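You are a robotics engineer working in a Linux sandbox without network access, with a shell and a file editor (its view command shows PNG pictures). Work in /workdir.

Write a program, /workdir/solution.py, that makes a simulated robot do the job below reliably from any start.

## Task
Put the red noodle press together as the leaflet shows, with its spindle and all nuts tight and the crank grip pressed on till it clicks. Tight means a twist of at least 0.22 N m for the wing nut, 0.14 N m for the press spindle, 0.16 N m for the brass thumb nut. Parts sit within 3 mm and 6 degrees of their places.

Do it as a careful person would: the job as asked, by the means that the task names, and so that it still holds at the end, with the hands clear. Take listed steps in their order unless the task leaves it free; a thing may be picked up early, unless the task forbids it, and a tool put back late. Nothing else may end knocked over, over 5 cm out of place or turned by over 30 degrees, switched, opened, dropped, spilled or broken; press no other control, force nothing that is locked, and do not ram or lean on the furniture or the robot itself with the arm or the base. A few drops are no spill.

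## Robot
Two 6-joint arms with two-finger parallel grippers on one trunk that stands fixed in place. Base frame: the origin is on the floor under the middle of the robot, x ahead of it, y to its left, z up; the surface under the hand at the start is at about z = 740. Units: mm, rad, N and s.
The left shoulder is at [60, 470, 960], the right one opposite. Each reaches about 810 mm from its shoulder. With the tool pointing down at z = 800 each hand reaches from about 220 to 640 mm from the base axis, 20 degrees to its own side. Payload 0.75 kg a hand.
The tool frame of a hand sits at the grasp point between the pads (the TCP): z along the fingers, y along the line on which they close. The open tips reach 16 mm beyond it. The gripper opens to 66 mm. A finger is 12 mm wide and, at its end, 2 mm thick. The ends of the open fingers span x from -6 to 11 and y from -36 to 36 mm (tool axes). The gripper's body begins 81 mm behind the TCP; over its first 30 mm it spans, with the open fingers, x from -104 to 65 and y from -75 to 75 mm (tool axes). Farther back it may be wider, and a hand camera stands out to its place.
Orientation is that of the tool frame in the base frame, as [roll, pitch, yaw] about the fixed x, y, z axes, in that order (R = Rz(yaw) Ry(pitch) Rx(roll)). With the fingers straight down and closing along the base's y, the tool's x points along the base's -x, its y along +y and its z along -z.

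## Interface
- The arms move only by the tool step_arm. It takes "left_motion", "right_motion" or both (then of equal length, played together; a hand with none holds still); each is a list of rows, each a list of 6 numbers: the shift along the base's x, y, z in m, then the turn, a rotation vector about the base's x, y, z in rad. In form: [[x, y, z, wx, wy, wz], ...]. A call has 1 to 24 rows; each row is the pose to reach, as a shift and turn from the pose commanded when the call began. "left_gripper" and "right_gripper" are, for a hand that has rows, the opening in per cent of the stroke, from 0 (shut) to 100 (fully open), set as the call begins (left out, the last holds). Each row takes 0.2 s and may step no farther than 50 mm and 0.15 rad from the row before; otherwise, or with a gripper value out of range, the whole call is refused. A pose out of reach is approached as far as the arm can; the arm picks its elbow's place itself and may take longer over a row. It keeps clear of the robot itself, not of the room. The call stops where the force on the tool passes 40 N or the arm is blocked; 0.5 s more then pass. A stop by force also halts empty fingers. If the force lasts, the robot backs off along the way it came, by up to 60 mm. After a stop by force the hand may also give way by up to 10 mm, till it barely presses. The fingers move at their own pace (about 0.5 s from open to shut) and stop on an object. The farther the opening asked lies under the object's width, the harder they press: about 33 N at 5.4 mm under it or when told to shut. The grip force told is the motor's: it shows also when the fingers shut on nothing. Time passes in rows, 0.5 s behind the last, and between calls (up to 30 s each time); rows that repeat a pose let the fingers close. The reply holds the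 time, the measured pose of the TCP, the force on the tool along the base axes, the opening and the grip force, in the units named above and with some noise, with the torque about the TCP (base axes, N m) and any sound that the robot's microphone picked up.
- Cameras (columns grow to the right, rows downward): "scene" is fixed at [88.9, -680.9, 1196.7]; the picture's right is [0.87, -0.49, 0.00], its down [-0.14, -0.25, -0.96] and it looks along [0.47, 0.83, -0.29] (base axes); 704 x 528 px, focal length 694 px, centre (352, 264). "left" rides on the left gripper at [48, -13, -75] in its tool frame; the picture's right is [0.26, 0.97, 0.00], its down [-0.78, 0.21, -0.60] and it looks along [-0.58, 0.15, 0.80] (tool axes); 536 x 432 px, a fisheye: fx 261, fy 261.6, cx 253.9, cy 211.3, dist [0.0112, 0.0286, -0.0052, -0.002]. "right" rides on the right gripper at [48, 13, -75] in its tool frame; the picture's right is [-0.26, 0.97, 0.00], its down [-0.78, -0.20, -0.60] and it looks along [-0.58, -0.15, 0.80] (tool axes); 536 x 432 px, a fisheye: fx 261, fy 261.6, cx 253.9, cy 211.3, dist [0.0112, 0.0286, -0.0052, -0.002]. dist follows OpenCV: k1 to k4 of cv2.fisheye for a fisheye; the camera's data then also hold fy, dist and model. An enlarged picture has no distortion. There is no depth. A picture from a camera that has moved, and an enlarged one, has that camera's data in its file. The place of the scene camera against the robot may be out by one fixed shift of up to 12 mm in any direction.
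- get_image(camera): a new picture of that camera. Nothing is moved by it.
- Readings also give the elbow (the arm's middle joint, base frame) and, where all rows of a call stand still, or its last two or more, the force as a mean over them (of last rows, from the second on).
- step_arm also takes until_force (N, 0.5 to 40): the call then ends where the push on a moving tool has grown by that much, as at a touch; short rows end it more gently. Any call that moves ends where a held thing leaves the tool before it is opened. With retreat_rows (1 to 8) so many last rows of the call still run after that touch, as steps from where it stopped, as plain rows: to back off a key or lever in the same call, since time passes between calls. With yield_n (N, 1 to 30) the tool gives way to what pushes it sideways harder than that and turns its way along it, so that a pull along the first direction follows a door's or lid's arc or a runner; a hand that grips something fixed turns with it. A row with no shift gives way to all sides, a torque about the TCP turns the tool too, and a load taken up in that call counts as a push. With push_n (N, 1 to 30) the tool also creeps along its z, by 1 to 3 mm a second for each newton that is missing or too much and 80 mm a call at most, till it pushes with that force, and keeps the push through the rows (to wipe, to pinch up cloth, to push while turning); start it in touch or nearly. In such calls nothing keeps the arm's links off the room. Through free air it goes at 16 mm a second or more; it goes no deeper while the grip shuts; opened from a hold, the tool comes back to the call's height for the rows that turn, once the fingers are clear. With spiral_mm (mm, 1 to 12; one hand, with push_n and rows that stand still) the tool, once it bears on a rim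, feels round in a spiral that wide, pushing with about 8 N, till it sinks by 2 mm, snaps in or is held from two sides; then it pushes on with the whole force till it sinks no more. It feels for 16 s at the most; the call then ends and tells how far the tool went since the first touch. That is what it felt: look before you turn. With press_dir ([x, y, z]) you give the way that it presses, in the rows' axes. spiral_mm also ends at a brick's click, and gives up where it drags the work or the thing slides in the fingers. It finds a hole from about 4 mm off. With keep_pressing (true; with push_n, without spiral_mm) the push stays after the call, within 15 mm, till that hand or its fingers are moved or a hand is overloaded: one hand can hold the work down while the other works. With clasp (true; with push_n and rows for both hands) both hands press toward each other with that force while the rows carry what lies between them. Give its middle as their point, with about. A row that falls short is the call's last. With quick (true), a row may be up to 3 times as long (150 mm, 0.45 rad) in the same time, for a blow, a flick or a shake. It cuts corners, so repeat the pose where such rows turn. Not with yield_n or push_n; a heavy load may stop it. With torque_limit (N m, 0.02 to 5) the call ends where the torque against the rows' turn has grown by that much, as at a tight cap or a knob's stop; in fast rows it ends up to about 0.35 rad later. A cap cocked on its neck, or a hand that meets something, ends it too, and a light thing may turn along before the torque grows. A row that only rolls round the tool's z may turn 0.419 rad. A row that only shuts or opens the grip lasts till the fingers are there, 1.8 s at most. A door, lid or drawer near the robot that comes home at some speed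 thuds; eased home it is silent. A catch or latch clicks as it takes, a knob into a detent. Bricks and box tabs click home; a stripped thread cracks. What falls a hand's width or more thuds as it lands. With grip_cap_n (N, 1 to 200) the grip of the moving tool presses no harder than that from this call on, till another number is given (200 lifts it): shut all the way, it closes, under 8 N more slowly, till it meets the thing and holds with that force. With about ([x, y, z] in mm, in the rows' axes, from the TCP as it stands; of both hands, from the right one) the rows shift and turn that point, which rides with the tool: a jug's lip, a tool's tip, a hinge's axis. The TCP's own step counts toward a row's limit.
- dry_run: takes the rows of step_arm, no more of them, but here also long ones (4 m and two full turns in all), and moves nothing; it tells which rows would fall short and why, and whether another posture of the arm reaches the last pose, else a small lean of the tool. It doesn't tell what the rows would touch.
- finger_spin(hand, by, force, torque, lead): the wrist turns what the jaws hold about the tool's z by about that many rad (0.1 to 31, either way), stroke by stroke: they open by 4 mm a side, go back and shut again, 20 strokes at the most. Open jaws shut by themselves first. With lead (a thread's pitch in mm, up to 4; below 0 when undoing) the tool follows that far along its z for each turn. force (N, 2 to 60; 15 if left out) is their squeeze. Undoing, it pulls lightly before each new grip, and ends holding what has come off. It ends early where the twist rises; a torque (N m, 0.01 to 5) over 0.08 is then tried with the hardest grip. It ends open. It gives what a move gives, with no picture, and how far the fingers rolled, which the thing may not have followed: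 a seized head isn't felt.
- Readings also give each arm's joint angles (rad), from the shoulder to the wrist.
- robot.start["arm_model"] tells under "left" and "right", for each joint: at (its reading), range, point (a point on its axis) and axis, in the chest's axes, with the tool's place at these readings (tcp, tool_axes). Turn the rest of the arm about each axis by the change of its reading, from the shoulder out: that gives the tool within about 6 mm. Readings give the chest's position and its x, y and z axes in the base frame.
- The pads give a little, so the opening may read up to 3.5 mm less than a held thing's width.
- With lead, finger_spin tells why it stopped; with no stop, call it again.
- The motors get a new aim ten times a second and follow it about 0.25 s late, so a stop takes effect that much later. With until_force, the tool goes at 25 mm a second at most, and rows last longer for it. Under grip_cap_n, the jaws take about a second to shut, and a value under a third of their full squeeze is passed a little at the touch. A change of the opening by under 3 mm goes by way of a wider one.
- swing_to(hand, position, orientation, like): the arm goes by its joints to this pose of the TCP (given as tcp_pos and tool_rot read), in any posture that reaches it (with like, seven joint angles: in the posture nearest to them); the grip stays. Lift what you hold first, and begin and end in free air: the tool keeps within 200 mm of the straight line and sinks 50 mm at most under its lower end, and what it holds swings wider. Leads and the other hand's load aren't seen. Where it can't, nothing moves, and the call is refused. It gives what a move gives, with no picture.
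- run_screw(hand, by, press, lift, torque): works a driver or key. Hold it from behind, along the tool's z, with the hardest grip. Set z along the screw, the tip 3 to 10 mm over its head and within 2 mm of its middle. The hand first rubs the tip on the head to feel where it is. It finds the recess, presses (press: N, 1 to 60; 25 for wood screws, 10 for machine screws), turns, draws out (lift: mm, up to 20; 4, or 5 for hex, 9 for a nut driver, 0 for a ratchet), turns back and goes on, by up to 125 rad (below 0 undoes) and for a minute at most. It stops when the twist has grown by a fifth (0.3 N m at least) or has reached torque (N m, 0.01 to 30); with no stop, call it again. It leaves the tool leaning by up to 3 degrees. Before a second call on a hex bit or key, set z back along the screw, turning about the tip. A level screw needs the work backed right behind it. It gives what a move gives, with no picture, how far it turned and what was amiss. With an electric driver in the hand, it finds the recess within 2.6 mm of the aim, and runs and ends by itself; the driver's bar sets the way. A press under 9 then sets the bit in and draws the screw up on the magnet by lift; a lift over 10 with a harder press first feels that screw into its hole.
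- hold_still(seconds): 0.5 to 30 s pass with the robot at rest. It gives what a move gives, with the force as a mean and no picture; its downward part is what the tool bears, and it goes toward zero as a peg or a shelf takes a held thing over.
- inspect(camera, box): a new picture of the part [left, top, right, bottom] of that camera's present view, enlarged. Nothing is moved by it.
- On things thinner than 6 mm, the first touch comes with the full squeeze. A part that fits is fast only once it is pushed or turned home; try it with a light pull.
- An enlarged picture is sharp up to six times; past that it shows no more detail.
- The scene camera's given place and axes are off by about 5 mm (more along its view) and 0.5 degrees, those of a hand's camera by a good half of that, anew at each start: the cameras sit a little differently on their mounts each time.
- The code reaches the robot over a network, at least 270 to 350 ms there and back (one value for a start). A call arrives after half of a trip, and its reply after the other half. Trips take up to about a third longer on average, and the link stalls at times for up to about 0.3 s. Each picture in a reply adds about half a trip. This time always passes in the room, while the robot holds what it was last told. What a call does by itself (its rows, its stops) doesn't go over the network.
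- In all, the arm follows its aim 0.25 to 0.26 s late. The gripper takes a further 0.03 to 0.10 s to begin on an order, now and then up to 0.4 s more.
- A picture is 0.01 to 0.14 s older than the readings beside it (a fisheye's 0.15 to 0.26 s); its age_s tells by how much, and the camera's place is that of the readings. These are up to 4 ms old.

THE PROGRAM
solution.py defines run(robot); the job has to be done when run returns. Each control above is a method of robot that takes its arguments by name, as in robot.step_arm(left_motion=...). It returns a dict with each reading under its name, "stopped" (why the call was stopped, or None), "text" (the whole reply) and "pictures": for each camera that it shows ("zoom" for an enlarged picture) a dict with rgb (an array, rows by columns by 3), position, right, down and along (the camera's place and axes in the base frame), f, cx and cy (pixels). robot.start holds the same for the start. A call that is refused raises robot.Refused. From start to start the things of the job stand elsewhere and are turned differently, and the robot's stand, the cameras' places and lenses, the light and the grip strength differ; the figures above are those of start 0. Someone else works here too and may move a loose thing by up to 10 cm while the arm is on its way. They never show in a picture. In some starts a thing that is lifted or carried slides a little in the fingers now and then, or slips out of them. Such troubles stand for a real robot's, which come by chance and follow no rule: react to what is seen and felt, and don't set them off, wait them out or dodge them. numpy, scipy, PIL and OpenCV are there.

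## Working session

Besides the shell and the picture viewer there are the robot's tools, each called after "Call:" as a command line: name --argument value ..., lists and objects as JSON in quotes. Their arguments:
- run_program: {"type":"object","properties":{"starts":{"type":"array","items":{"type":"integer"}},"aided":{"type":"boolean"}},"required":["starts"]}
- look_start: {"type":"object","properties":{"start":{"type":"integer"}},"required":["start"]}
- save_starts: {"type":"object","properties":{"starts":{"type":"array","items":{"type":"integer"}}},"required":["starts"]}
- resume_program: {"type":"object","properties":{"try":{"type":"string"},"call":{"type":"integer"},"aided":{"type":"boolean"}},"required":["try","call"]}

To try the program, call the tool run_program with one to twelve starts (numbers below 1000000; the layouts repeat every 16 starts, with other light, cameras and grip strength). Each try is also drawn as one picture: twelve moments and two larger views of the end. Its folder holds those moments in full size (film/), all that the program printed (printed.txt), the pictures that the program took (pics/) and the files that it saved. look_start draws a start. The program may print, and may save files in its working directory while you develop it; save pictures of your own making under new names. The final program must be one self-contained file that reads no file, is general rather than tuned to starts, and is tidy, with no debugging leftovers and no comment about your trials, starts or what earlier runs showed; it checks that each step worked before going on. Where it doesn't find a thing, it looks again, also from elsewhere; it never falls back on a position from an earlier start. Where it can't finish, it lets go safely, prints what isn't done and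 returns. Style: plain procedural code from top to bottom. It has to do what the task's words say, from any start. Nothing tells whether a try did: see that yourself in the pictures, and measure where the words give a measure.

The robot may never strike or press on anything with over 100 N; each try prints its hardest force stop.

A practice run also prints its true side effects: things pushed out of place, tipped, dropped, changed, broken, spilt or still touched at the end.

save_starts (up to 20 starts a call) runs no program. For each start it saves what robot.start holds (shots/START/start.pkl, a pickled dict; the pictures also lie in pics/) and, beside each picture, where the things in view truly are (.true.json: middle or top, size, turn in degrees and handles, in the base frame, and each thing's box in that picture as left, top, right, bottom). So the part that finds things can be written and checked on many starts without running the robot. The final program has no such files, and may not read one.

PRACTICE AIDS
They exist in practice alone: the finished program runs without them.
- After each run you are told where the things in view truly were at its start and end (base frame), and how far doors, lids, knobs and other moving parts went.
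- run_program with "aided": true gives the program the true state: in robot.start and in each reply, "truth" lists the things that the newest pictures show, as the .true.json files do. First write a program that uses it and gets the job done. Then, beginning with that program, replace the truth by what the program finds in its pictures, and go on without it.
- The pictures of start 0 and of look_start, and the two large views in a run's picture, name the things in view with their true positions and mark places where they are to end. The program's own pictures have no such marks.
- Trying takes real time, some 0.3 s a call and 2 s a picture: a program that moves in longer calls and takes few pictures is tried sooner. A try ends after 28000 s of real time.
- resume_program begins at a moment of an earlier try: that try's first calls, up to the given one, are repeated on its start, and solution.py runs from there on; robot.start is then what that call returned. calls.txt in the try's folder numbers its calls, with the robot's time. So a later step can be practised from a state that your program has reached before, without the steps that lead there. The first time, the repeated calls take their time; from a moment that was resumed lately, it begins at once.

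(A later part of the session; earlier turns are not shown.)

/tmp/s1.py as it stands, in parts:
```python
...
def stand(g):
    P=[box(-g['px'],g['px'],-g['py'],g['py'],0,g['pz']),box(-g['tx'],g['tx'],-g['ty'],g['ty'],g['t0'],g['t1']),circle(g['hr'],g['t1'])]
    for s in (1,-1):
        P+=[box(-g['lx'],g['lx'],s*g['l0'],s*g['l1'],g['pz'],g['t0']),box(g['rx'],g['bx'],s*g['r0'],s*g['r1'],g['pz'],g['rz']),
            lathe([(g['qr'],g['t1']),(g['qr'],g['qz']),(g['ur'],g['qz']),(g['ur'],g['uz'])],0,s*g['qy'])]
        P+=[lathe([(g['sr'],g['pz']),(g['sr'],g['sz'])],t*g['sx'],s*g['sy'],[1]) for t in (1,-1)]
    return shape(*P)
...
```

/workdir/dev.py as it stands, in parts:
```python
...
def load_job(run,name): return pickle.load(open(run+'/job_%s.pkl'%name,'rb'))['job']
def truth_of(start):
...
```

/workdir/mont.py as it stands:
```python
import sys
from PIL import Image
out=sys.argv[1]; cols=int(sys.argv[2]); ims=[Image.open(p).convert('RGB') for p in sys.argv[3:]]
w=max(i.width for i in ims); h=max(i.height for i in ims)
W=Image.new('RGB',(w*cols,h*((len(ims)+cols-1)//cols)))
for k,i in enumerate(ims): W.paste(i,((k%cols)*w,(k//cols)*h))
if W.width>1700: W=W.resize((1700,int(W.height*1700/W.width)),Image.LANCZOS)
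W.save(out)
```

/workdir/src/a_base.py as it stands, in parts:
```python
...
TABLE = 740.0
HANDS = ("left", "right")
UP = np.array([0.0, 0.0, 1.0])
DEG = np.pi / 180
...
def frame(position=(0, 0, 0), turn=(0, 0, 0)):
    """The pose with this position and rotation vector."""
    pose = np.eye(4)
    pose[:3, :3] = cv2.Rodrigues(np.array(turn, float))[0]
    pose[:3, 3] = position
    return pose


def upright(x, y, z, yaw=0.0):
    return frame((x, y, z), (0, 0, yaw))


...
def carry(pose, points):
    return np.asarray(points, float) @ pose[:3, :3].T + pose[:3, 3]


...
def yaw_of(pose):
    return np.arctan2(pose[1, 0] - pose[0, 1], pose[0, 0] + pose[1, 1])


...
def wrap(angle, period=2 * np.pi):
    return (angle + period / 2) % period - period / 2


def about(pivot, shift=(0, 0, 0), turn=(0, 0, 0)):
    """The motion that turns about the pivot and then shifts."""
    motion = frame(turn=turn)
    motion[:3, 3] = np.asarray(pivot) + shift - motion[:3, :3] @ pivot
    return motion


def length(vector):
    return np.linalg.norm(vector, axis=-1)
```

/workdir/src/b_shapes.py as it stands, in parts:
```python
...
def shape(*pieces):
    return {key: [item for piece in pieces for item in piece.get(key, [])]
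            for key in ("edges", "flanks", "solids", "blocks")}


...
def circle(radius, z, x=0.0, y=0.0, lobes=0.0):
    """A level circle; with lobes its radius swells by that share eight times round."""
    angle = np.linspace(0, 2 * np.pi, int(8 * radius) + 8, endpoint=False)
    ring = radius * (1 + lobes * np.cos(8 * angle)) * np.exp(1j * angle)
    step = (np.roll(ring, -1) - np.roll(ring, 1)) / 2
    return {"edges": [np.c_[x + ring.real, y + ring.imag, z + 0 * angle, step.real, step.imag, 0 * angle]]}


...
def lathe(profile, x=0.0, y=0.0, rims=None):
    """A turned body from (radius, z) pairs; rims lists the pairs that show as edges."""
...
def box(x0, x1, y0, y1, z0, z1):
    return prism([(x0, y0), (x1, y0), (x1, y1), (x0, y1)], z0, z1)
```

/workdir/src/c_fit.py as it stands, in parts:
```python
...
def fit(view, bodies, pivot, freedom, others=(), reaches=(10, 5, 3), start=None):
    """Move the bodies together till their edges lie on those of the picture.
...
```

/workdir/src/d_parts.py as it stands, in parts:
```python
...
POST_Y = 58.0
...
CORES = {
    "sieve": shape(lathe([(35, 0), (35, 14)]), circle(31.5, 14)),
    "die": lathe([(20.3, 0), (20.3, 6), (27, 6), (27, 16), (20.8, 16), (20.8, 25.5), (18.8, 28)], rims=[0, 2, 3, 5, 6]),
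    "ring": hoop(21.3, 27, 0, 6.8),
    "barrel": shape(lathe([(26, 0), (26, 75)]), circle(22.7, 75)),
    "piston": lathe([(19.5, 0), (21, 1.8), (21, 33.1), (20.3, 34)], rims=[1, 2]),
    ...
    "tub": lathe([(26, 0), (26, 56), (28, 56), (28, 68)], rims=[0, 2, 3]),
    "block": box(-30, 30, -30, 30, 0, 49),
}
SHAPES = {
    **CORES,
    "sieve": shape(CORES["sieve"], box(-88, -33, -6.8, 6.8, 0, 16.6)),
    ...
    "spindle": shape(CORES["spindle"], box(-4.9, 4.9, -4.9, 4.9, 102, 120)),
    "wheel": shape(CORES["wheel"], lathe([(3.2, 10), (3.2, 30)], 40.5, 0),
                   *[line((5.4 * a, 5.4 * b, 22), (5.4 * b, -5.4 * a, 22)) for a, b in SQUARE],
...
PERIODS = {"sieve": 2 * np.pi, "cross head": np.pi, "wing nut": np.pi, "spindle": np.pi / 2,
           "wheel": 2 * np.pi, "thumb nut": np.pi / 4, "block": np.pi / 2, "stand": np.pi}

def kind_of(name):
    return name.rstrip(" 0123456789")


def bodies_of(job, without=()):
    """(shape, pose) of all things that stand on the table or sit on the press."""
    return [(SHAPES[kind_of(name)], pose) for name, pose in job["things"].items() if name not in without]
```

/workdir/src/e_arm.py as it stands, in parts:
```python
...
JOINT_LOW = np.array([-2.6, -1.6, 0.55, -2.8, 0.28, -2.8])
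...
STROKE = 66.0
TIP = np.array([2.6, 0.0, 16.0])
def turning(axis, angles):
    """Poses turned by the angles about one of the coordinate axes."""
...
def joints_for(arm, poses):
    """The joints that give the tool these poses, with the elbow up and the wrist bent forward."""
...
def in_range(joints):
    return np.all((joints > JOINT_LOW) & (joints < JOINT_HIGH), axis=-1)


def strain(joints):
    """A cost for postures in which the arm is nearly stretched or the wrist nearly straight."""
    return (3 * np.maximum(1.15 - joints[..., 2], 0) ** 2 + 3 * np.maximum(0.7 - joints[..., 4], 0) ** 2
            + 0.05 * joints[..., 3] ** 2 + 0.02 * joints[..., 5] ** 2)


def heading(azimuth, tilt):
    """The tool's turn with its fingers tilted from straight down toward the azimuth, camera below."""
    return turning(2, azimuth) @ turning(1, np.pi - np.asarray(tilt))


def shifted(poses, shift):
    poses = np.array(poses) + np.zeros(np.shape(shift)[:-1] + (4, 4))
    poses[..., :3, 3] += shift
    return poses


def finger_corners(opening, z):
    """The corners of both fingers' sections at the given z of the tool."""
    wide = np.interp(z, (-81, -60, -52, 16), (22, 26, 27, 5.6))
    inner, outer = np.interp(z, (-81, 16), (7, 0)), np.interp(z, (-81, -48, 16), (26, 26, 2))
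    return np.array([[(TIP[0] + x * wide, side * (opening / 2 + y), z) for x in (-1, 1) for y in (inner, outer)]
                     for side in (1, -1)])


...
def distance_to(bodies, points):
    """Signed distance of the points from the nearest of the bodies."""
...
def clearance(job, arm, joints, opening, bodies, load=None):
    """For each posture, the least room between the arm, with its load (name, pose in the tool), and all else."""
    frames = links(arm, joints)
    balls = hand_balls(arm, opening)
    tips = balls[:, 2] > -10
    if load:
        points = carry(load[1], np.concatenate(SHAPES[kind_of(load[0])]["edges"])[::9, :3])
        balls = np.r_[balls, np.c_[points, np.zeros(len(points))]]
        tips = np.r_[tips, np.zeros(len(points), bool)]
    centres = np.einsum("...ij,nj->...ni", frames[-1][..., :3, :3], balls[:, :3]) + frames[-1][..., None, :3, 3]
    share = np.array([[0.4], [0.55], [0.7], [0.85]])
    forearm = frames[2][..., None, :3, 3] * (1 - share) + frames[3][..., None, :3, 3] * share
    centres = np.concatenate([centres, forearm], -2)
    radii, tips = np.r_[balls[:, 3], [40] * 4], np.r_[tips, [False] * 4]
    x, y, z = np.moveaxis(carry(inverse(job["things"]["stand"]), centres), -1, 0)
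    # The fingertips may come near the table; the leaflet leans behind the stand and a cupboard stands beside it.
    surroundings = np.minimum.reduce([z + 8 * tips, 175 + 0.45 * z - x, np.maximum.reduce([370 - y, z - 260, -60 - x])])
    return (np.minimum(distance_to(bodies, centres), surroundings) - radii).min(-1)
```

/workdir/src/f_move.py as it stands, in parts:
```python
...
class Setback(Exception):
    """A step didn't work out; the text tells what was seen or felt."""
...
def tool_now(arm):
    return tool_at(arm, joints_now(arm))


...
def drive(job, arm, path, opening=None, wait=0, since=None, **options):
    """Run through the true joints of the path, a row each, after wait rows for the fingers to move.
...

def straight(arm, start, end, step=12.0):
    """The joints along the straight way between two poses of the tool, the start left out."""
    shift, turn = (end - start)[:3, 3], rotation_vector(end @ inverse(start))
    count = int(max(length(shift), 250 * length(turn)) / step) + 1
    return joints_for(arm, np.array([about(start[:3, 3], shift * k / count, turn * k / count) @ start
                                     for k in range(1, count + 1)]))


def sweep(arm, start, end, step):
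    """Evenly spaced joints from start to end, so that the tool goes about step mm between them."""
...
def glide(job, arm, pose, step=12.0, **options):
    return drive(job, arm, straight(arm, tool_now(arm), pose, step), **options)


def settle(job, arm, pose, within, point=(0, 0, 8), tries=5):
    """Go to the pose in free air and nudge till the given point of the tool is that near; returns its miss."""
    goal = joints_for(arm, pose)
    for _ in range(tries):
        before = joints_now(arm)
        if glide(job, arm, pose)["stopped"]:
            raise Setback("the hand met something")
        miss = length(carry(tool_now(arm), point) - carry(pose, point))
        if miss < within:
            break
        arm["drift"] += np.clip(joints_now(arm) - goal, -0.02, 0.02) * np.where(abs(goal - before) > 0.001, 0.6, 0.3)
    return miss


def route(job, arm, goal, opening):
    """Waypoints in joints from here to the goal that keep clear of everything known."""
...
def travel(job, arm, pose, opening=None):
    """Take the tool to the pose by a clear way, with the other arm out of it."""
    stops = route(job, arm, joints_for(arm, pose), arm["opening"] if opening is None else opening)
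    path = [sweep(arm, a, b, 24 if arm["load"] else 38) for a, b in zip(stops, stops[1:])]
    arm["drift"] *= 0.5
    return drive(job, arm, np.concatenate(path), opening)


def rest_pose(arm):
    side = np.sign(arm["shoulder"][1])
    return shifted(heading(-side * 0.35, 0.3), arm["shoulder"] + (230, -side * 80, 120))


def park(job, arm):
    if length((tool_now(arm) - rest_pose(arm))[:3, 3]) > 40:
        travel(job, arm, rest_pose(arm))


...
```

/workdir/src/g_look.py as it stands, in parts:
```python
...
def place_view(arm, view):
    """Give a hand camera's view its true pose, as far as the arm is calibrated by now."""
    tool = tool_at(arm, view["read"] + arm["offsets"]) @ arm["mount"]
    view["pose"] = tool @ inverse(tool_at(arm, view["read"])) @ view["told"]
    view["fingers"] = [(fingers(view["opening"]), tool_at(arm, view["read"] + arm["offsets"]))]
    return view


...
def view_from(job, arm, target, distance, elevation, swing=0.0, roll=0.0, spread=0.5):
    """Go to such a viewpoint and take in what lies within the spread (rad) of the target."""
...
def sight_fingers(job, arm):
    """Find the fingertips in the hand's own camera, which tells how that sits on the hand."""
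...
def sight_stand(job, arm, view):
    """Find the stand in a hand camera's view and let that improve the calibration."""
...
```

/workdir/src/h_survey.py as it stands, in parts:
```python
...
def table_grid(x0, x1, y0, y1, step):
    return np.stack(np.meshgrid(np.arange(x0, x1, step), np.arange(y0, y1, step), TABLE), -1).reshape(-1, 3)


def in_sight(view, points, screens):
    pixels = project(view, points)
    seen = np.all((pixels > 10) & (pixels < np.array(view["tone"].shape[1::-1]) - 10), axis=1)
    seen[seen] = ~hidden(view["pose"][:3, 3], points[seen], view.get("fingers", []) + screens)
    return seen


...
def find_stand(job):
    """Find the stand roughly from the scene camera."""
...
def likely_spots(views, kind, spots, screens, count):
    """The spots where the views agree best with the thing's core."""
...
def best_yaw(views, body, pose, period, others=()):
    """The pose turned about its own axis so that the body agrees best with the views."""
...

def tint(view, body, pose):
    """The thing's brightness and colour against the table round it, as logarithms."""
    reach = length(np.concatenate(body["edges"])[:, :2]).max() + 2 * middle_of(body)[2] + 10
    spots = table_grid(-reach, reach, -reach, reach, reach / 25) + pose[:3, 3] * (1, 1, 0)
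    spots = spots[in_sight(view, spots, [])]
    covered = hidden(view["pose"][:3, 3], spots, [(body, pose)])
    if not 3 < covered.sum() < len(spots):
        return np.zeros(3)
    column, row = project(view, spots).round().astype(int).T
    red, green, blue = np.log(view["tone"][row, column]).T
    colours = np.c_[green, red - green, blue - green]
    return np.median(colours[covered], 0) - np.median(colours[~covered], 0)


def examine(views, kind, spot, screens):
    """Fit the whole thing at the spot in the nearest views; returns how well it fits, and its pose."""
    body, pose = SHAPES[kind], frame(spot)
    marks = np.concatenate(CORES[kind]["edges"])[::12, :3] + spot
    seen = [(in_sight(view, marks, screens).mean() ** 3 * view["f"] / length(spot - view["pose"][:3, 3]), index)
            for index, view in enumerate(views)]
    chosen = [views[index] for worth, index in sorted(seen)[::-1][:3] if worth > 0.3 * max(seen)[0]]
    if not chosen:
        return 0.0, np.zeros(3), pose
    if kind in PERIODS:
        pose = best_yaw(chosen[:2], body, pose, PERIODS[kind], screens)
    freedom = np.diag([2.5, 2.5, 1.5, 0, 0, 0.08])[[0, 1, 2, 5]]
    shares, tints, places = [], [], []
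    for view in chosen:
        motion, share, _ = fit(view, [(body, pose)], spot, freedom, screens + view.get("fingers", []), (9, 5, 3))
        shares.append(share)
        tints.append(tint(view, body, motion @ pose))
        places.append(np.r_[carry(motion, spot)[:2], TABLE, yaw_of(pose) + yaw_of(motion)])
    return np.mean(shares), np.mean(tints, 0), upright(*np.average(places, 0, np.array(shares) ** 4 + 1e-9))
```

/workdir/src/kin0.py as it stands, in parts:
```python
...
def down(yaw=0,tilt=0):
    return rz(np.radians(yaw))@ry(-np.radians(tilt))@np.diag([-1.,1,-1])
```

View /tmp/a.png

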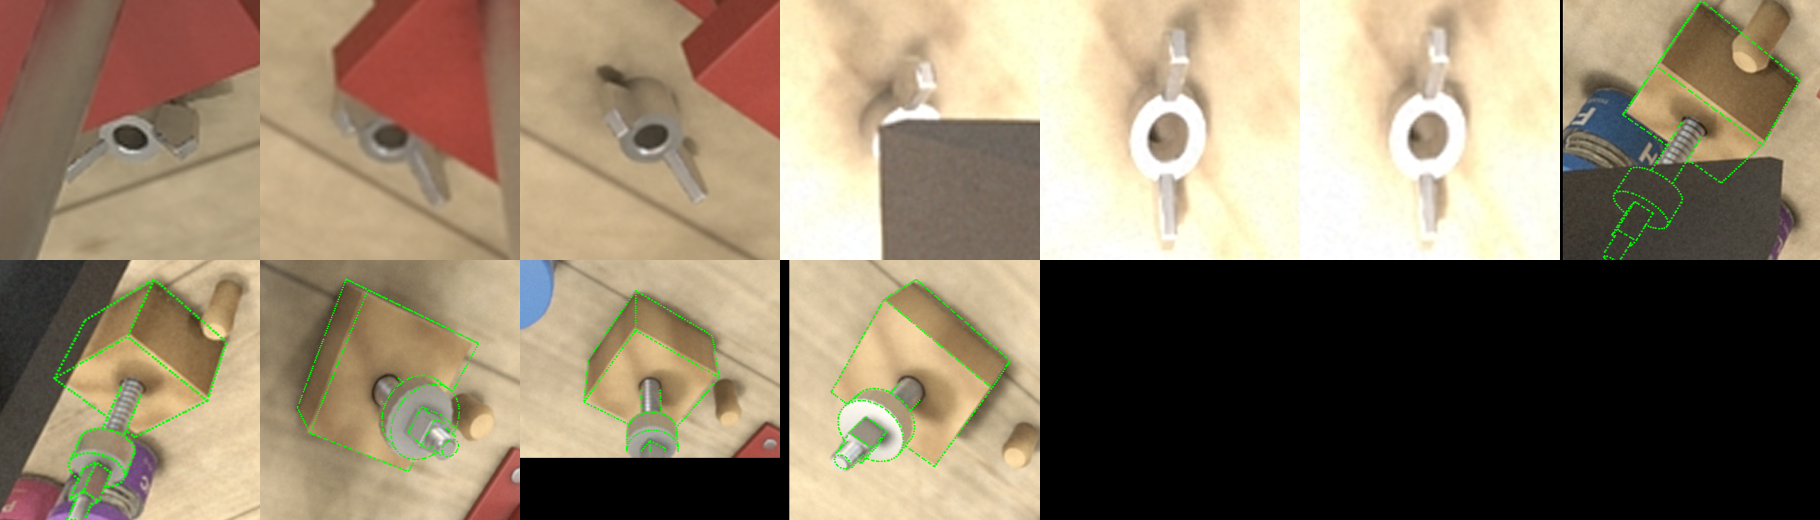

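```bash
cd /workdir; python3 - <<'EOF'
p='/workdir/src/h_survey.py'; s=open(p).read()
a=s.index('def examine')
s=s[:a]+'''def pin_side(views, pose):
    """The wheel's pose, turned by quarters so that its pin lies where the views show it."""
    poses = pose @ turning(2, np.arange(4) * np.pi / 2)
    shares = [sum(fit(view, [(PIN, trial)], trial[:3, 3], np.diag([0.7] * 3 + [0] * 3)[:3],
                      view.get("fingers", []), (4, 3))[1] for view in views) for trial in poses]
    return poses[np.argmax(shares)]


def examine(views, kind, spot, screens):
    """Fit the whole thing at the spot in the nearest views; returns how well its edges and colour fit, and its pose."""
    body, pose = SHAPES[kind], frame(spot)
    marks = np.concatenate(CORES[kind]["edges"])[::12, :3] + spot
    worth = [in_sight(view, marks, screens).mean() ** 3 * view["f"] / length(spot - view["pose"][:3, 3])
             for view in views]
    chosen = [views[index] for index in np.argsort(worth)[::-1][:3] if worth[index] > 0.3 * max(worth)]
    if not chosen:
        return 0.0, pose
    if kind in PERIODS:
        pose = best_yaw(chosen[:2], body, pose, PERIODS[kind] / (4 if kind == "wheel" else 1), screens)
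    freedom = np.diag([2.5, 2.5, 1.5, 0, 0, 0.08])[[0, 1, 2, 5]]
    shares, tints, places = [], [], []
    for view in chosen:
        motion, share, _ = fit(view, [(body, pose)], spot, freedom, screens + view.get("fingers", []), (9, 5, 3))
        shares.append(share)
        tints.append(tint(view, body, motion @ pose, screens))
        places.append(np.r_[carry(motion, spot)[:2], TABLE, yaw_of(pose) + yaw_of(motion)])
    pose = upright(*np.average(places, 0, np.array(shares) ** 4 + 1e-9))
    stain = length((np.mean(tints, 0) - TINTS[kind]) * (0.3, 1, 1)) if kind in TINTS else 0
    return ((np.mean(shares) + max(shares)) / 2 - max(stain - 0.13, 0),
            pin_side(chosen, pose) if kind == "wheel" else pose)


def search(job, names, views, spots):
    """Look for these things, all of one kind, among the free spots; those found are entered in the job."""
    kind = kind_of(names[0])
    screens = [(SHAPES[kind_of(name)], job["things"][name]) for name in ["stand"] + job["fitted"]]
    spots = spots[distance_to(bodies_of(job), spots + 4 * UP) > 7]
    found = [examine(views, kind, spot, screens) for spot in likely_spots(views, kind, spots, screens, 4 + 3 * len(names))]
    names = list(names)
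    for quality, pose in sorted(found, key=lambda result: -result[0]):
        if names and quality > 0.45 and distance_to(bodies_of(job), pose[None, :3, 3] + 4 * UP)[0] > 5:
            job["things"][names.pop(0)] = pose
    if kind == "block" and "block" in job["things"] and "spindle" not in job["fitted"]:
        job["things"]["spindle"] = shifted(job["things"]["block"], 4 * UP)


def work_area(job):
    x, y = job["things"]["stand"][:2, 3]
    return table_grid(x - 310, x + 170, y - 430, y + 290, 4.0)


def missing(job, kind):
    names = [name for name in PARTS + ("block",) if kind_of(name) == kind]
    held = [arm["load"][0] for arm in job["arms"].values() if arm["load"]]
    return [name for name in names if name not in job["things"] and name not in held]


def look_over(job, arm, elevation=1.2, swing=0.0):
    """Views of this arm's side of the table."""
    side = np.sign(arm["shoulder"][1])
    targets = carry(job["things"]["stand"], ((50, side * 165 - 20, 0), (-150, side * 200 - 20, 0), (-130, side * 50, 0)))
    views = [view_from(job, arm, target, 400, elevation, side * swing) for target in targets]
    return [view for view in views if view]


def look_behind(job, arm, elevation=0.95):
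    side = np.sign(arm["shoulder"][1])
    view = view_from(job, arm, carry(job["things"]["stand"], (105, 0, 0)), 300, elevation, -side * 0.7, spread=0.42)
    return [view] if view else []


def survey(job):
    """Calibrate both arms against the stand and find the parts and what stands near them."""
    if find_stand(job) < 0.5:
        raise Setback("the stand isn't in the scene camera's view")
    views = []
    for arm in job["arms"].values():
        side = np.sign(arm["shoulder"][1])
        for distance, elevation, swing, roll in ((420, 0.8, 0, 0), (330, 0.55, 0.6, 0.3), (330, 0.7, -0.6, -0.3),
                                                 (340, 1.0, 0.2, -0.3), (380, 0.6, -0.2, 0.3)):
            if sum(sighting[0] == arm["hand"] for sighting in job["sightings"]) < 3:
                view = view_from(job, arm, carry(job["things"]["stand"], (0, 0, 90)), distance, elevation,
                                 side * swing, side * roll, 0.45)
                views += [view] if view and sight_stand(job, arm, view) else []
        views += look_over(job, arm)
        sight_fingers(job, arm)
    views = [place_view(job["arms"][view["hand"]], view) for view in views]
    for kind in SEARCH_ORDER:
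        search(job, missing(job, kind), views, work_area(job))
    search(job, ["tub %d" % number for number in range(6)], views, work_area(job))
    if all(name in job["things"] for name in PARTS):
        job["headroom"] = 40
    else:
        search_again(job)


def search_again(job):
    """Look for whatever is missing from other sides."""
    for elevation, swing in ((1.05, 0.6), (1.0, -0.5), (0.8, 0.2)):
        for arm in job["arms"].values():
            if any(missing(job, kind) for kind in SEARCH_ORDER):
                views = look_behind(job, arm, elevation - 0.1) + look_over(job, arm, elevation, swing)
                for kind in SEARCH_ORDER:
                    if missing(job, kind):
                        search(job, missing(job, kind), views, work_area(job))


'''
s=s.replace('def tint(view, body, pose):','def tint(view, body, pose, screens):').replace('spots = spots[in_sight(view, spots, [])]','spots = spots[in_sight(view, spots, screens)]')
open(p,'w').write(s)

p='/workdir/src/d_parts.py'; s=open(p).read()
s=s.replace('''    "block": box(-30, 30, -30, 30, 0, 49),
''','''    "block": shape(box(-30, 30, -30, 30, 0, 49), circle(7.3, 49)),
''')
s=s.replace('''SHAPES = {
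''','''PIN = lathe([(3.2, 10), (3.2, 30)], 40.5, 0)
SHAPES = {
''').replace('lathe([(3.2, 10), (3.2, 30)], 40.5, 0),','PIN,')
s=s.replace('''

def kind_of''','''# Brightness, redness and blueness against the table, the plainest things first.
TINTS = {"sieve": (-0.38, -0.4, 0.51), "wheel": (-0.8, -0.06, 0.15), "cross head": (-0.54, 0.47, 0.11),
         "ring": (-0.25, 0.4, -0.36), "die": (0.11, 0.06, -0.36), "piston": (0.32, -0.09, 0.12),
         "barrel": (-0.13, -0.04, 0.07), "thumb nut": (-0.19, 0.1, -0.41), "block": (-0.16, 0.08, -0.11),
         "crank grip": (-0.27, 0.07, -0.13), "wing nut": (-0.19, -0.05, 0.1)}
SEARCH_ORDER = tuple(TINTS)
# The leaflet's order. Each part has its mate, its seat in the mate's frame, and how far it goes in.
SEATS = {
    "sieve": ("stand", (0, 0, 8), 0),
    "die": ("stand", (0, 0, 66), 6),
    "ring": ("die", (0, 0, 16), 12),
    "barrel": ("die", (0, 0, 22.8), 5.2),
    "piston": ("barrel", (0, 0, 55), 20),
    "cross head": ("stand", (0, 0, 200.2), 30),
    "wing nut 1": ("stand", (0, POST_Y, 216.2), 14),
    "wing nut 2": ("stand", (0, -POST_Y, 216.2), 14),
    "spindle": ("cross head", (0, 0, -22), 42),
    "wheel": ("spindle", (0, 0, 102), 32),
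    "thumb nut": ("spindle", (0, 0, 124), 10),
    "crank grip": ("wheel", (40.5, 0, 10), 20),
}
PARTS = tuple(SEATS)


def kind_of''')
open(p,'w').write(s)

p='/workdir/src/f_move.py'; s=open(p).read()
s=s.replace('''    stops = route(job, arm, joints_for(arm, pose), arm["opening"] if opening is None else opening)
    path = [sweep(arm, a, b, 24 if arm["load"] else 38) for a, b in zip(stops, stops[1:])]
    arm["drift"] *= 0.5
    return drive(job, arm, np.concatenate(path), opening)
''','''    if length((pose - rest_pose(arm))[:3, 3]) > 1:
        park(job, other_arm(job, arm))
    stops = route(job, arm, joints_for(arm, pose), max(arm["opening"], opening or 0))
    path = [sweep(arm, a, b, 24 if arm["load"] else 38) for a, b in zip(stops, stops[1:])]
    arm["drift"] *= 0.5
    go(job, arm, np.concatenate(path), opening)
''')
s=s.replace('''def rest_pose(arm):
    side = np.sign(arm["shoulder"][1])
    return shifted(heading(-side * 0.35, 0.3), arm["shoulder"] + (230, -side * 80, 120))


''','')
s=s.replace('''def straight(arm''','''def go(job, arm, path, opening=None, **options):
    """Drive a path on which nothing should stop the hand."""
    reply = drive(job, arm, path, opening, **options)
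    if reply["stopped"]:
        raise Setback("the %s hand was stopped: %s" % (arm["hand"], reply["stopped"]))


def straight(arm''')
s=s.replace('''    return drive(job, arm, straight(arm, tool_now(arm), pose, step), **options)''','''    go(job, arm, straight(arm, tool_now(arm), pose, step), **options)''')
s=s.replace('''        if glide(job, arm, pose)["stopped"]:
            raise Setback("the hand met something")
''','''        glide(job, arm, pose, 8.0)
''')
open(p,'w').write(s)

p='/workdir/src/e_arm.py'; s=open(p).read()
s=s.replace('''def finger_corners''','''def rest_pose(arm):
    return shifted(heading(0, 0.3), arm["shoulder"] + (220, 0, 130))


def other_arm(job, arm):
    return job["arms"][HANDS[1 - HANDS.index(arm["hand"])]]


def finger_corners''')
s=s.replace('''    surroundings = np.minimum.reduce([z + 8 * tips, 175 + 0.45 * z - x, np.maximum.reduce([370 - y, z - 260, -60 - x])])
''','''    surroundings = np.minimum.reduce([z + 8 * tips, 175 + 0.45 * z - x, np.maximum.reduce([370 - y, z - 260, -60 - x]),
                                      length(centres - carry(rest_pose(other_arm(job, arm)), (-20, 0, -90))) - 125])
''')
open(p,'w').write(s)
EOF
cat > src/i_plan.py <<'EOF'
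# ---------------------------------------------------------------- choosing grips
# A grip is an azimuth in the part's frame and a tilt of the fingers from straight down.

AZIMUTHS = np.arange(36) * 10 * DEG
TILTS = np.arange(0, 51, 10) * DEG
# Where the fingertips' lowest corner goes, the width held, the opening before, and the handiest tilt.
GRIPS = {
    "sieve": ((-68, 0, 3), 13.6, 34, 0.4),
    "die": ((0, 0, 17.5), 41.6, 58, 0.55),
    "ring": ((0, 0, 1.5), 54, 66, 0.5),
    "barrel": ((0, 0, 45), 52, 66, 0.7),
    "piston": ((0, 0, 23), 42, 58, 0.6),
    "cross head": ((0, 0, 3), 30, 46, 0.5),
    "wing nut": ((0, 0, 2), 16, 32, 0.6),
    "spindle": ((0, 0, 87), 28, 46, 0.75),
    "wheel": ((0, 0, 11), 26, 42, 0.65),
    "thumb nut": ((0, 0, 7), 27, 43, 0.7),
    "crank grip": ((0, 0, 13), 16, 32, 0.7),
}
# The grips that a part's shape allows, and the turns of it that its seat allows, in steps of the azimuths.
GRIP_SIDES = {"sieve": [0], "cross head": [0 + 9, 18 + 9], "wing nut": [35, 0, 1, 17, 18, 19]}
SEAT_TURNS = {"sieve": [0], "cross head": [0, 18], "wheel": [0, 9, 18, 27]}
SCREWED = ("wing nut", "spindle", "thumb nut")


def grip_pose(kind, azimuth, tilt):
    """The tool's pose in the part's frame, with the pads over its axis."""
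    turn = heading(azimuth, tilt)
    beyond = 5 * np.sin(tilt) - 5.6 * np.cos(tilt)
    ahead = np.stack(np.broadcast_arrays(beyond * np.cos(azimuth), beyond * np.sin(azimuth), 0), -1)
    return shifted(turn, GRIPS[kind][0] + ahead - turn[..., :3, :3] @ (TIP + (5.6, 0, 0)))


def drawn_back(poses, share=1.0):
    """The tool, drawn back from a grip so that its camera has the part in full view."""
    return shifted(poses, share * (15 * UP - 45 * poses[..., :3, 2]))


def way_costs(job, arm, ways, opening, bodies):
    """What it costs to go through each list of poses; infinite where the arm can't or would touch something."""
    joints = joints_for(arm, ways)
    able = in_range(joints).all(-1) & (abs(np.diff(joints, axis=-2)).max((-1, -2), initial=0) < 1.5)
    costs = np.full(able.shape, np.inf)
    if able.any():
        room = clearance(job, arm, joints[able], opening, bodies).min(-1)
        costs[able] = np.where(room > 1, strain(joints[able]).max(-1) + 3 / np.maximum(room, 1), np.inf)
    return costs


def table_costs(job, arm, name, pose, sides=None):
    """The cost of each grip (azimuth, tilt) for taking the part up from this pose, or putting it down there."""
    kind = kind_of(name)
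    sides = GRIP_SIDES.get(kind, range(36)) if sides is None else sides
    grips = pose @ grip_pose(kind, AZIMUTHS[sides, None], TILTS)
    ways = np.stack([drawn_back(grips), drawn_back(grips, 0.6), drawn_back(grips, 0.3), grips], -3)
    lifted = shifted(grips, lift_for(job, name) * UP)[..., None, :, :]
    others = bodies_of(job, [name])
    costs = np.full((36, len(TILTS)), np.inf)
    costs[sides] = np.maximum(way_costs(job, arm, ways, GRIPS[kind][2], others + [(SHAPES[kind], pose)]),
                              way_costs(job, arm, lifted, GRIPS[kind][1], others))
    return costs


def lift_for(job, name):
    return 62 if name == "spindle" else 35


def seat_of(job, name):
    """The part's pose on the finished press, before any turn about its own axis."""
    mate, spot, _ = SEATS[name]
    pose = job["things"][mate]
    return upright(*carry(pose, spot), yaw_of(pose))


def stroke_room(costs):
    """For each azimuth, by how many steps the hand can turn clockwise from there."""
    able = np.isfinite(costs)
    return np.cumprod([np.roll(able, steps, 0) for steps in range(14)], 0).sum(0) - 1


def seat_costs(job, arm, name):
    """The cost of each grip, told in the seat's frame, for bringing the part to its seat and leaving it there."""
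    kind, depth = kind_of(name), SEATS[name][2]
    grips = seat_of(job, name) @ grip_pose(kind, AZIMUTHS[:, None], TILTS)
    way_in = (-105, 0, 8) if name == "sieve" else (0, 0, depth + 12)
    ways = np.stack([shifted(grips, way_in), shifted(grips, 0.5 * np.array(way_in)), grips, drawn_back(grips, 0.5),
                     drawn_back(grips)], -3)
    costs = way_costs(job, arm, ways, min(GRIPS[kind][1] + 8, STROKE), bodies_of(job, [name]))
    if kind in SCREWED:
        costs = costs + 0.25 * (10 - np.minimum(stroke_room(costs), 10))
    return costs + 1.5 * (TILTS - GRIPS[kind][3]) ** 2


def best_match(taking, leaving, turns):
    """The cheapest (cost, azimuth, tilt, turn) that both takes a part up and leaves it, so turned."""
    totals = np.stack([taking + np.roll(leaving, -turn, 0) for turn in turns], -1)
    side, tilt, turn = np.unravel_index(totals.argmin(), totals.shape)
    return totals.min(), AZIMUTHS[side], TILTS[tilt], AZIMUTHS[turns[turn]]


def free_spots(job, name):
    """Places among the parts on the table where this one can be put down for a moment, the roomiest first."""
    spots = carry(job["things"]["stand"], table_grid(-230, -100, -180, 190, 30.0) - TABLE * UP)
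    room = np.min([distance_to(bodies_of(job, [name]), spots + z * UP) for z in (5, 60)], 0)
    return spots[np.argsort(-np.minimum(room, 90) + 0.05 * length(spots - spots.mean(0)))[:14]]


def plan_move(job, name):
    """How to bring the part to its seat: (arm, azimuth, tilt, its pose when let go, whether that is the seat)."""
    kind, arms, pose = kind_of(name), list(job["arms"].values()), job["things"][name]
    seat, turns = seat_of(job, name), SEAT_TURNS.get(kind, range(36))
    leaving = [seat_costs(job, arm, name) for arm in arms]

    def direct(start):
        return min((best_match(table_costs(job, arm, name, start), costs, turns) + (index,)
                    for index, (arm, costs) in enumerate(zip(arms, leaving))), key=lambda match: match[0])

    cost, azimuth, tilt, turn, index = direct(pose)
    best = (cost, arms[index], azimuth, tilt, seat @ turning(2, turn), True)
    if cost > 3.5 and name != "spindle":
        sides = [0, 18] if name == "sieve" else None
        taking = [table_costs(job, arm, name, pose, sides) + TILTS for arm in arms]
        rim = np.concatenate(SHAPES[kind]["edges"])[::5, :3]
        for spot in free_spots(job, name):
            for yaw in np.arange(-90, 91, 45) * DEG if kind in GRIP_SIDES else [0]:
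                stop = upright(*spot, yaw + (np.pi / 2 if kind == "cross head" else 0))
                if distance_to(bodies_of(job, [name]), carry(stop, rim)).min() < 10:
                    continue
                onward = direct(stop)[0] + 2.5
                for arm, costs in zip(arms, taking) if onward < best[0] else ():
                    cost, azimuth, tilt, turn = best_match(costs, table_costs(job, arm, name, stop, sides),
                                                           SEAT_TURNS["sieve"] if kind in GRIP_SIDES else range(36))
                    if 0.5 * cost + onward < best[0]:
                        best = (0.5 * cost + onward, arm, azimuth, tilt, stop @ turning(2, turn), False)
    if np.isinf(best[0]):
        raise Setback("no grip can bring the %s to its seat" % kind)
    return best[1:]


EOF
sed -i 's/\[0 + 9, 18 + 9\]/[9, 27]/' src/i_plan.py
cat >> dev.py <<'EOF'
def true_job(start):
    job=load_job('/workdir/runs/008_start17','cal'); tr=truth_of(start); T=job['things']={}
    for arm in job['arms'].values(): arm['offsets']=np.zeros(6)
    sp=tr['spindle'][0]['centre']; T['stand']=upright(sp[0]+60.5,sp[1]+195.2,TABLE); T['block']=upright(sp[0],sp[1],TABLE)
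    for k,l in tr.items():
        for i,t in enumerate(l):
            if k=='tub': continue
            yaw=(t['yaw']+(90 if k in('sieve','cross head') else 0))*DEG
            T[k+(' %d'%(i+1) if k=='wing nut' else '')]=upright(*t['centre'][:2],TABLE+4*(k=='spindle'),yaw)@frame((26.5*(k=='sieve'),0,0))
    for i,(x,y) in enumerate([(x,y) for x in(-180,-85,10) for y in (-304,-392)]): T['tub %d'%i]=T['stand']@frame((x,y,0))
    job['headroom']=40
    return job
EOF
cat > /tmp/t.py <<'EOF'
exec(open('/workdir/dev.py').read())
for start in map(int,sys.argv[1:]):
    job=true_job(start); out=[]; t0=time.time()
    for name in PARTS:
        s=''
        for k in range(3):
            try: arm,az,tilt,pose,final=plan_move(job,name)
            except Setback: s+='FAIL'; job['things'][name]=seat_of(job,name); break
            s+='%s%d/%d>%d%s'%(arm['hand'][0].upper(),round(tilt/DEG),round(wrap(yaw_of(job['things'][name])+az)/DEG),round(wrap(yaw_of(pose)+az)/DEG),'' if final else '+')
            job['things'][name]=pose
            if final: break
        job['fitted'].append(name); out.append(name[:3]+':'+s)
    print(start,' '.join(out),'%.0fs'%(time.time()-t0),flush=True)
EOF
export OMP_NUM_THREADS=1 OPENBLAS_NUM_THREADS=1; (python3 /tmp/t.py 0 1 2 3 4 5 6 7 > /tmp/o1 2>&1 &  python3 /tmp/t.py 8 9 10 11 12 13 14 15 > /tmp/o2 2>&1; wait); cat /tmp/o1 /tmp/o2
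```

```text
Still running in the background as job /tmp/bash_jobs.1000/23aea55f284d (pid 2225).
```

```bash
cat /tmp/o1 /tmp/o2
```

```text
0 sie:L20/11>0 die:L40/-152>0 rin:FAIL bar:L40/-109>0 pis:L30/35>-20 cro:L30/2>-90 win:L30/20>-10 win:L50/-21>0 spi:L50/-30>0 whe:R20/32>30+L40/20>-50 thu:L50/75>0 cra:L40/-166>-60 85s
1 sie:R20/87>0 die:R40/25>0 rin:R40/114>0 bar:L50/27>0 pis:L50/-67>-20 cro:L50/-179>-90 win:L50/-41>0 win:R40/121>80 spi:R50/130>80 whe:R40/-22>50 thu:R50/-45>80 cra:L30/-36>-30+R50/150>50 65s
2 sie:L20/10>0 die:L40/60>0 rin:L40/42>0 bar:L40/36>0 pis:L30/-92>-20 cro:L30/-2>-90 win:L30/-80>-10 win:FAIL spi:L50/-30>0 whe:R10/42>60+L40/10>-50 thu:L50/-70>0 cra:L40/-17>-40 78s
3 sie:L20/-171>0 die:R40/23>0 rin:L50/39>-10 bar:R50/-55>0 pis:FAIL cro:L20/27>-180+R50/0>90 win:FAIL win:R40/-10>80 spi:R50/130>80 whe:R40/91>40 thu:R50/0>80 cra:R40/-46>50 106s
4 sie:L0/-73>-180+L30/0>0 die:L30/-34>-100+L50/-120>-10 rin:L50/30>-10 bar:L50/35>0 pis:L40/53>-20 cro:FAIL win:L50/-96>10 win:R0/86>125+R50/135>70 spi:FAIL whe:R30/57>70+L50/-160>-20 thu:L50/-97>-20 cra:R50/-68>40 113s
5 sie:FAIL die:L40/-153>0 rin:L40/-62>0 bar:L40/-115>0 pis:L30/31>-20 cro:L30/1>-90 win:L30/-19>-10 win:FAIL spi:L50/-30>0 whe:R40/50>-10+L40/-120>-60 thu:FAIL cra:L50/-22>-60 110s
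8 sie:L10/99>0 die:L40/78>0 rin:L40/56>0 bar:L40/-90>0 pis:L30/36>-20 cro:L10/-12>-90 win:FAIL win:L30/-122>0 spi:L40/-20>-10 whe:FAIL thu:L40/26>0 cra:L40/-5>10 57s
9 sie:L0/-81>0 die:L40/81>0 rin:FAIL bar:L40/-77>0 pis:L30/-67>-20 cro:L10/-17>-90 win:L30/-120>-20 win:L20/-31>10 spi:L40/-20>-10 whe:FAIL thu:L40/6>0 cra:L50/28>10 56s
10 sie:L0/-154>0 die:L40/56>0 rin:FAIL bar:L40/-75>0 pis:L30/40>-20 cro:L30/-3>-90 win:L30/-109>-10 win:R50/-50>80 spi:L50/-30>0 whe:R30/28>100+L40/50>-60 thu:L50/-3>0 cra:L40/-158>-40 82s
11 sie:L10/-83>0 die:L40/52>0 rin:L40/-143>0 bar:L40/30>0 pis:L40/-63>-70 cro:L30/3>-90 win:L40/-106>-10 win:L50/41>0 spi:L50/-30>0 whe:R20/28>50+L40/-120>-50 thu:FAIL cra:L50/17>-60 78s
12 sie:L0/97>0 die:L0/-35>-50 rin:L0/26>-40 bar:L10/-17>-70 pis:L30/-105>0 cro:L0/0>-90 win:L30/8>-20 win:L10/-34>-40 spi:L30/-20>-30 whe:L30/-26>-30 thu:L40/64>-20 cra:L40/100>10 13s
13 sie:L10/-47>0 die:L40/60>0 rin:L40/38>0 bar:L40/-116>0 pis:L50/-74>-80 cro:L30/-2>-90 win:L40/-102>-10 win:FAIL spi:L50/-30>0 whe:R30/52>100+L40/40>-50 thu:L50/-144>0 cra:L40/45>-40 65s
14 sie:R40/77>0 die:L40/-159>0 rin:L40/48>0 bar:L50/52>0 pis:L40/-68>-20 cro:L50/-177>-90 win:R0/45>170+L40/10>0 win:R50/-19>90 spi:L50/-60>-10 whe:R50/-6>20 thu:L50/-14>-10 cra:R0/88>60+L50/20>-50 96s
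15 sie:L10/-4>0 die:L40/94>0 rin:L40/47>0 bar:L50/-83>0 pis:L30/-92>-20 cro:L30/-91>-90 win:L30/-110>-20 win:FAIL spi:L40/-20>-10 whe:FAIL thu:L40/48>0 cra:L50/66>10 55s
```

```bash
cd /workdir
cat > /tmp/t.py <<'EOF'
exec(open('/workdir/dev.py').read())
s=pickle.load(open('/workdir/shots/0/start.pkl','rb')); print(np.array(s['arm_model']['right']['range']).round(2).tolist())
JOINT_LOW[2]=0.3
for start in range(16):
    job=true_job(start); st=job['things']['stand']
    for name in PARTS:
        pose=job['things'][name]; rel=pose[:3,3]-st[:3,3]; kind=kind_of(name)
        if rel[0]<45: continue
        out=[]
        for arm in job['arms'].values():
            for flip in (0,1):
                az=np.arange(-180,180,5)*DEG; ti=np.arange(0,56,5)*DEG
                G=upright(*pose[:3,3])@grip_pose(kind,az[:,None],ti)
                if flip: G=G@about(TIP,turn=(0,0,np.pi))
                J=joints_for(arm,G); ok=in_range(J)
                if not ok.any(): out.append('-'); continue
                room=np.full(ok.shape,-99.); room[ok]=clearance(job,arm,J[ok],min(GRIPS[kind][1]+8,66),[(SHAPES['stand'],st)]) if 1 else 0
                sc=np.minimum(room,9)-0.5*strain(J); i=np.unravel_index(sc.argmax(),ok.shape)
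                out.append('%s%s r%.0f az%d t%d e%.2f'%(arm['hand'][0].upper(),'f'*flip,room[i],round(az[i[0]]/DEG),round(ti[i[1]]/DEG),J[i][2])); 
                if flip==0 and room[i]>7 and J[i][2]>0.7: out=None; break
            if out is None: break
        if out: print(start,st[:2,3],name,rel[:2].round(),' | '.join(out))
EOF
timeout 280 python3 /tmp/t.py
```

```text
[[-3.05, 3.05], [-1.82, 1.22], [0.0, 0.0], [0.03, 3.11], [-3.05, 3.05], [-1.83, 2.2], [-3.05, 3.05]]
0 [511.5  77.2] ring [110. -43.] L r-8 az-25 t45 e0.87 | Lf r-17 az-55 t50 e0.95 | - | -
2 [511.5  77.2] wing nut 2 [130. -37.] - | - | - | -
3 [511.5 -22.8] piston [110.  41.] L r1 az-60 t55 e0.91 | Lf r1 az-60 t55 e0.93 | - | -
3 [511.5 -22.8] wing nut 1 [122. -48.] - | - | R r2 az60 t50 e0.96 | Rf r2 az45 t35 e0.79
5 [511.5  77.2] thumb nut [122.   1.] L r4 az-55 t40 e0.86 | Lf r7 az-50 t35 e0.81 | - | -
6 [511.5  77.2] crank grip [ 94. -58.] L r-4 az-65 t50 e0.88 | Lf r-11 az-25 t40 e0.82 | - | -
7 [511.5  77.2] thumb nut [100.  -9.] L r-2 az-60 t40 e0.94 | Lf r-2 az-60 t40 e0.97 | - | -
8 [511.5 177.2] wing nut 1 [ 84. -12.] L r5 az-95 t30 e0.76 | Lf r6 az-95 t25 e0.72 | - | -
9 [511.5 177.2] ring [90. 18.] L r1 az-95 t30 e0.81 | Lf r1 az-95 t30 e0.81 | - | -
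10 [511.5  77.2] ring [120.   2.] L r-1 az-45 t35 e0.82 | Lf r-1 az-45 t35 e0.86 | - | -
11 [511.5  77.2] thumb nut [108. -72.] - | - | - | -
15 [511.5 177.2] wheel [  72. -133.] L r4 az-15 t30 e0.76 | Lf r4 az-15 t30 e0.80 | - | -
```

```bash
cd /workdir; ls runs/003_start0 runs/005_start0 runs/004_start1; ls runs/003_start0/pics/*.png runs/005_start0/pics/*.png | wc -l; python3 mont.py /tmp/a.png 6 $(ls runs/003_start0/pics/*zoom.png runs/005_start0/pics/*zoom.png | head -24)
```

```text
runs/003_start0:
calls.txt
film
film.png
pics
printed.txt
solution.py

runs/004_start1:
calls.txt
film
film.png
log.pkl
pics
printed.txt
solution.py

runs/005_start0:
calls.txt
film
film.png
log.pkl
pics
printed.txt
solution.py
18
```

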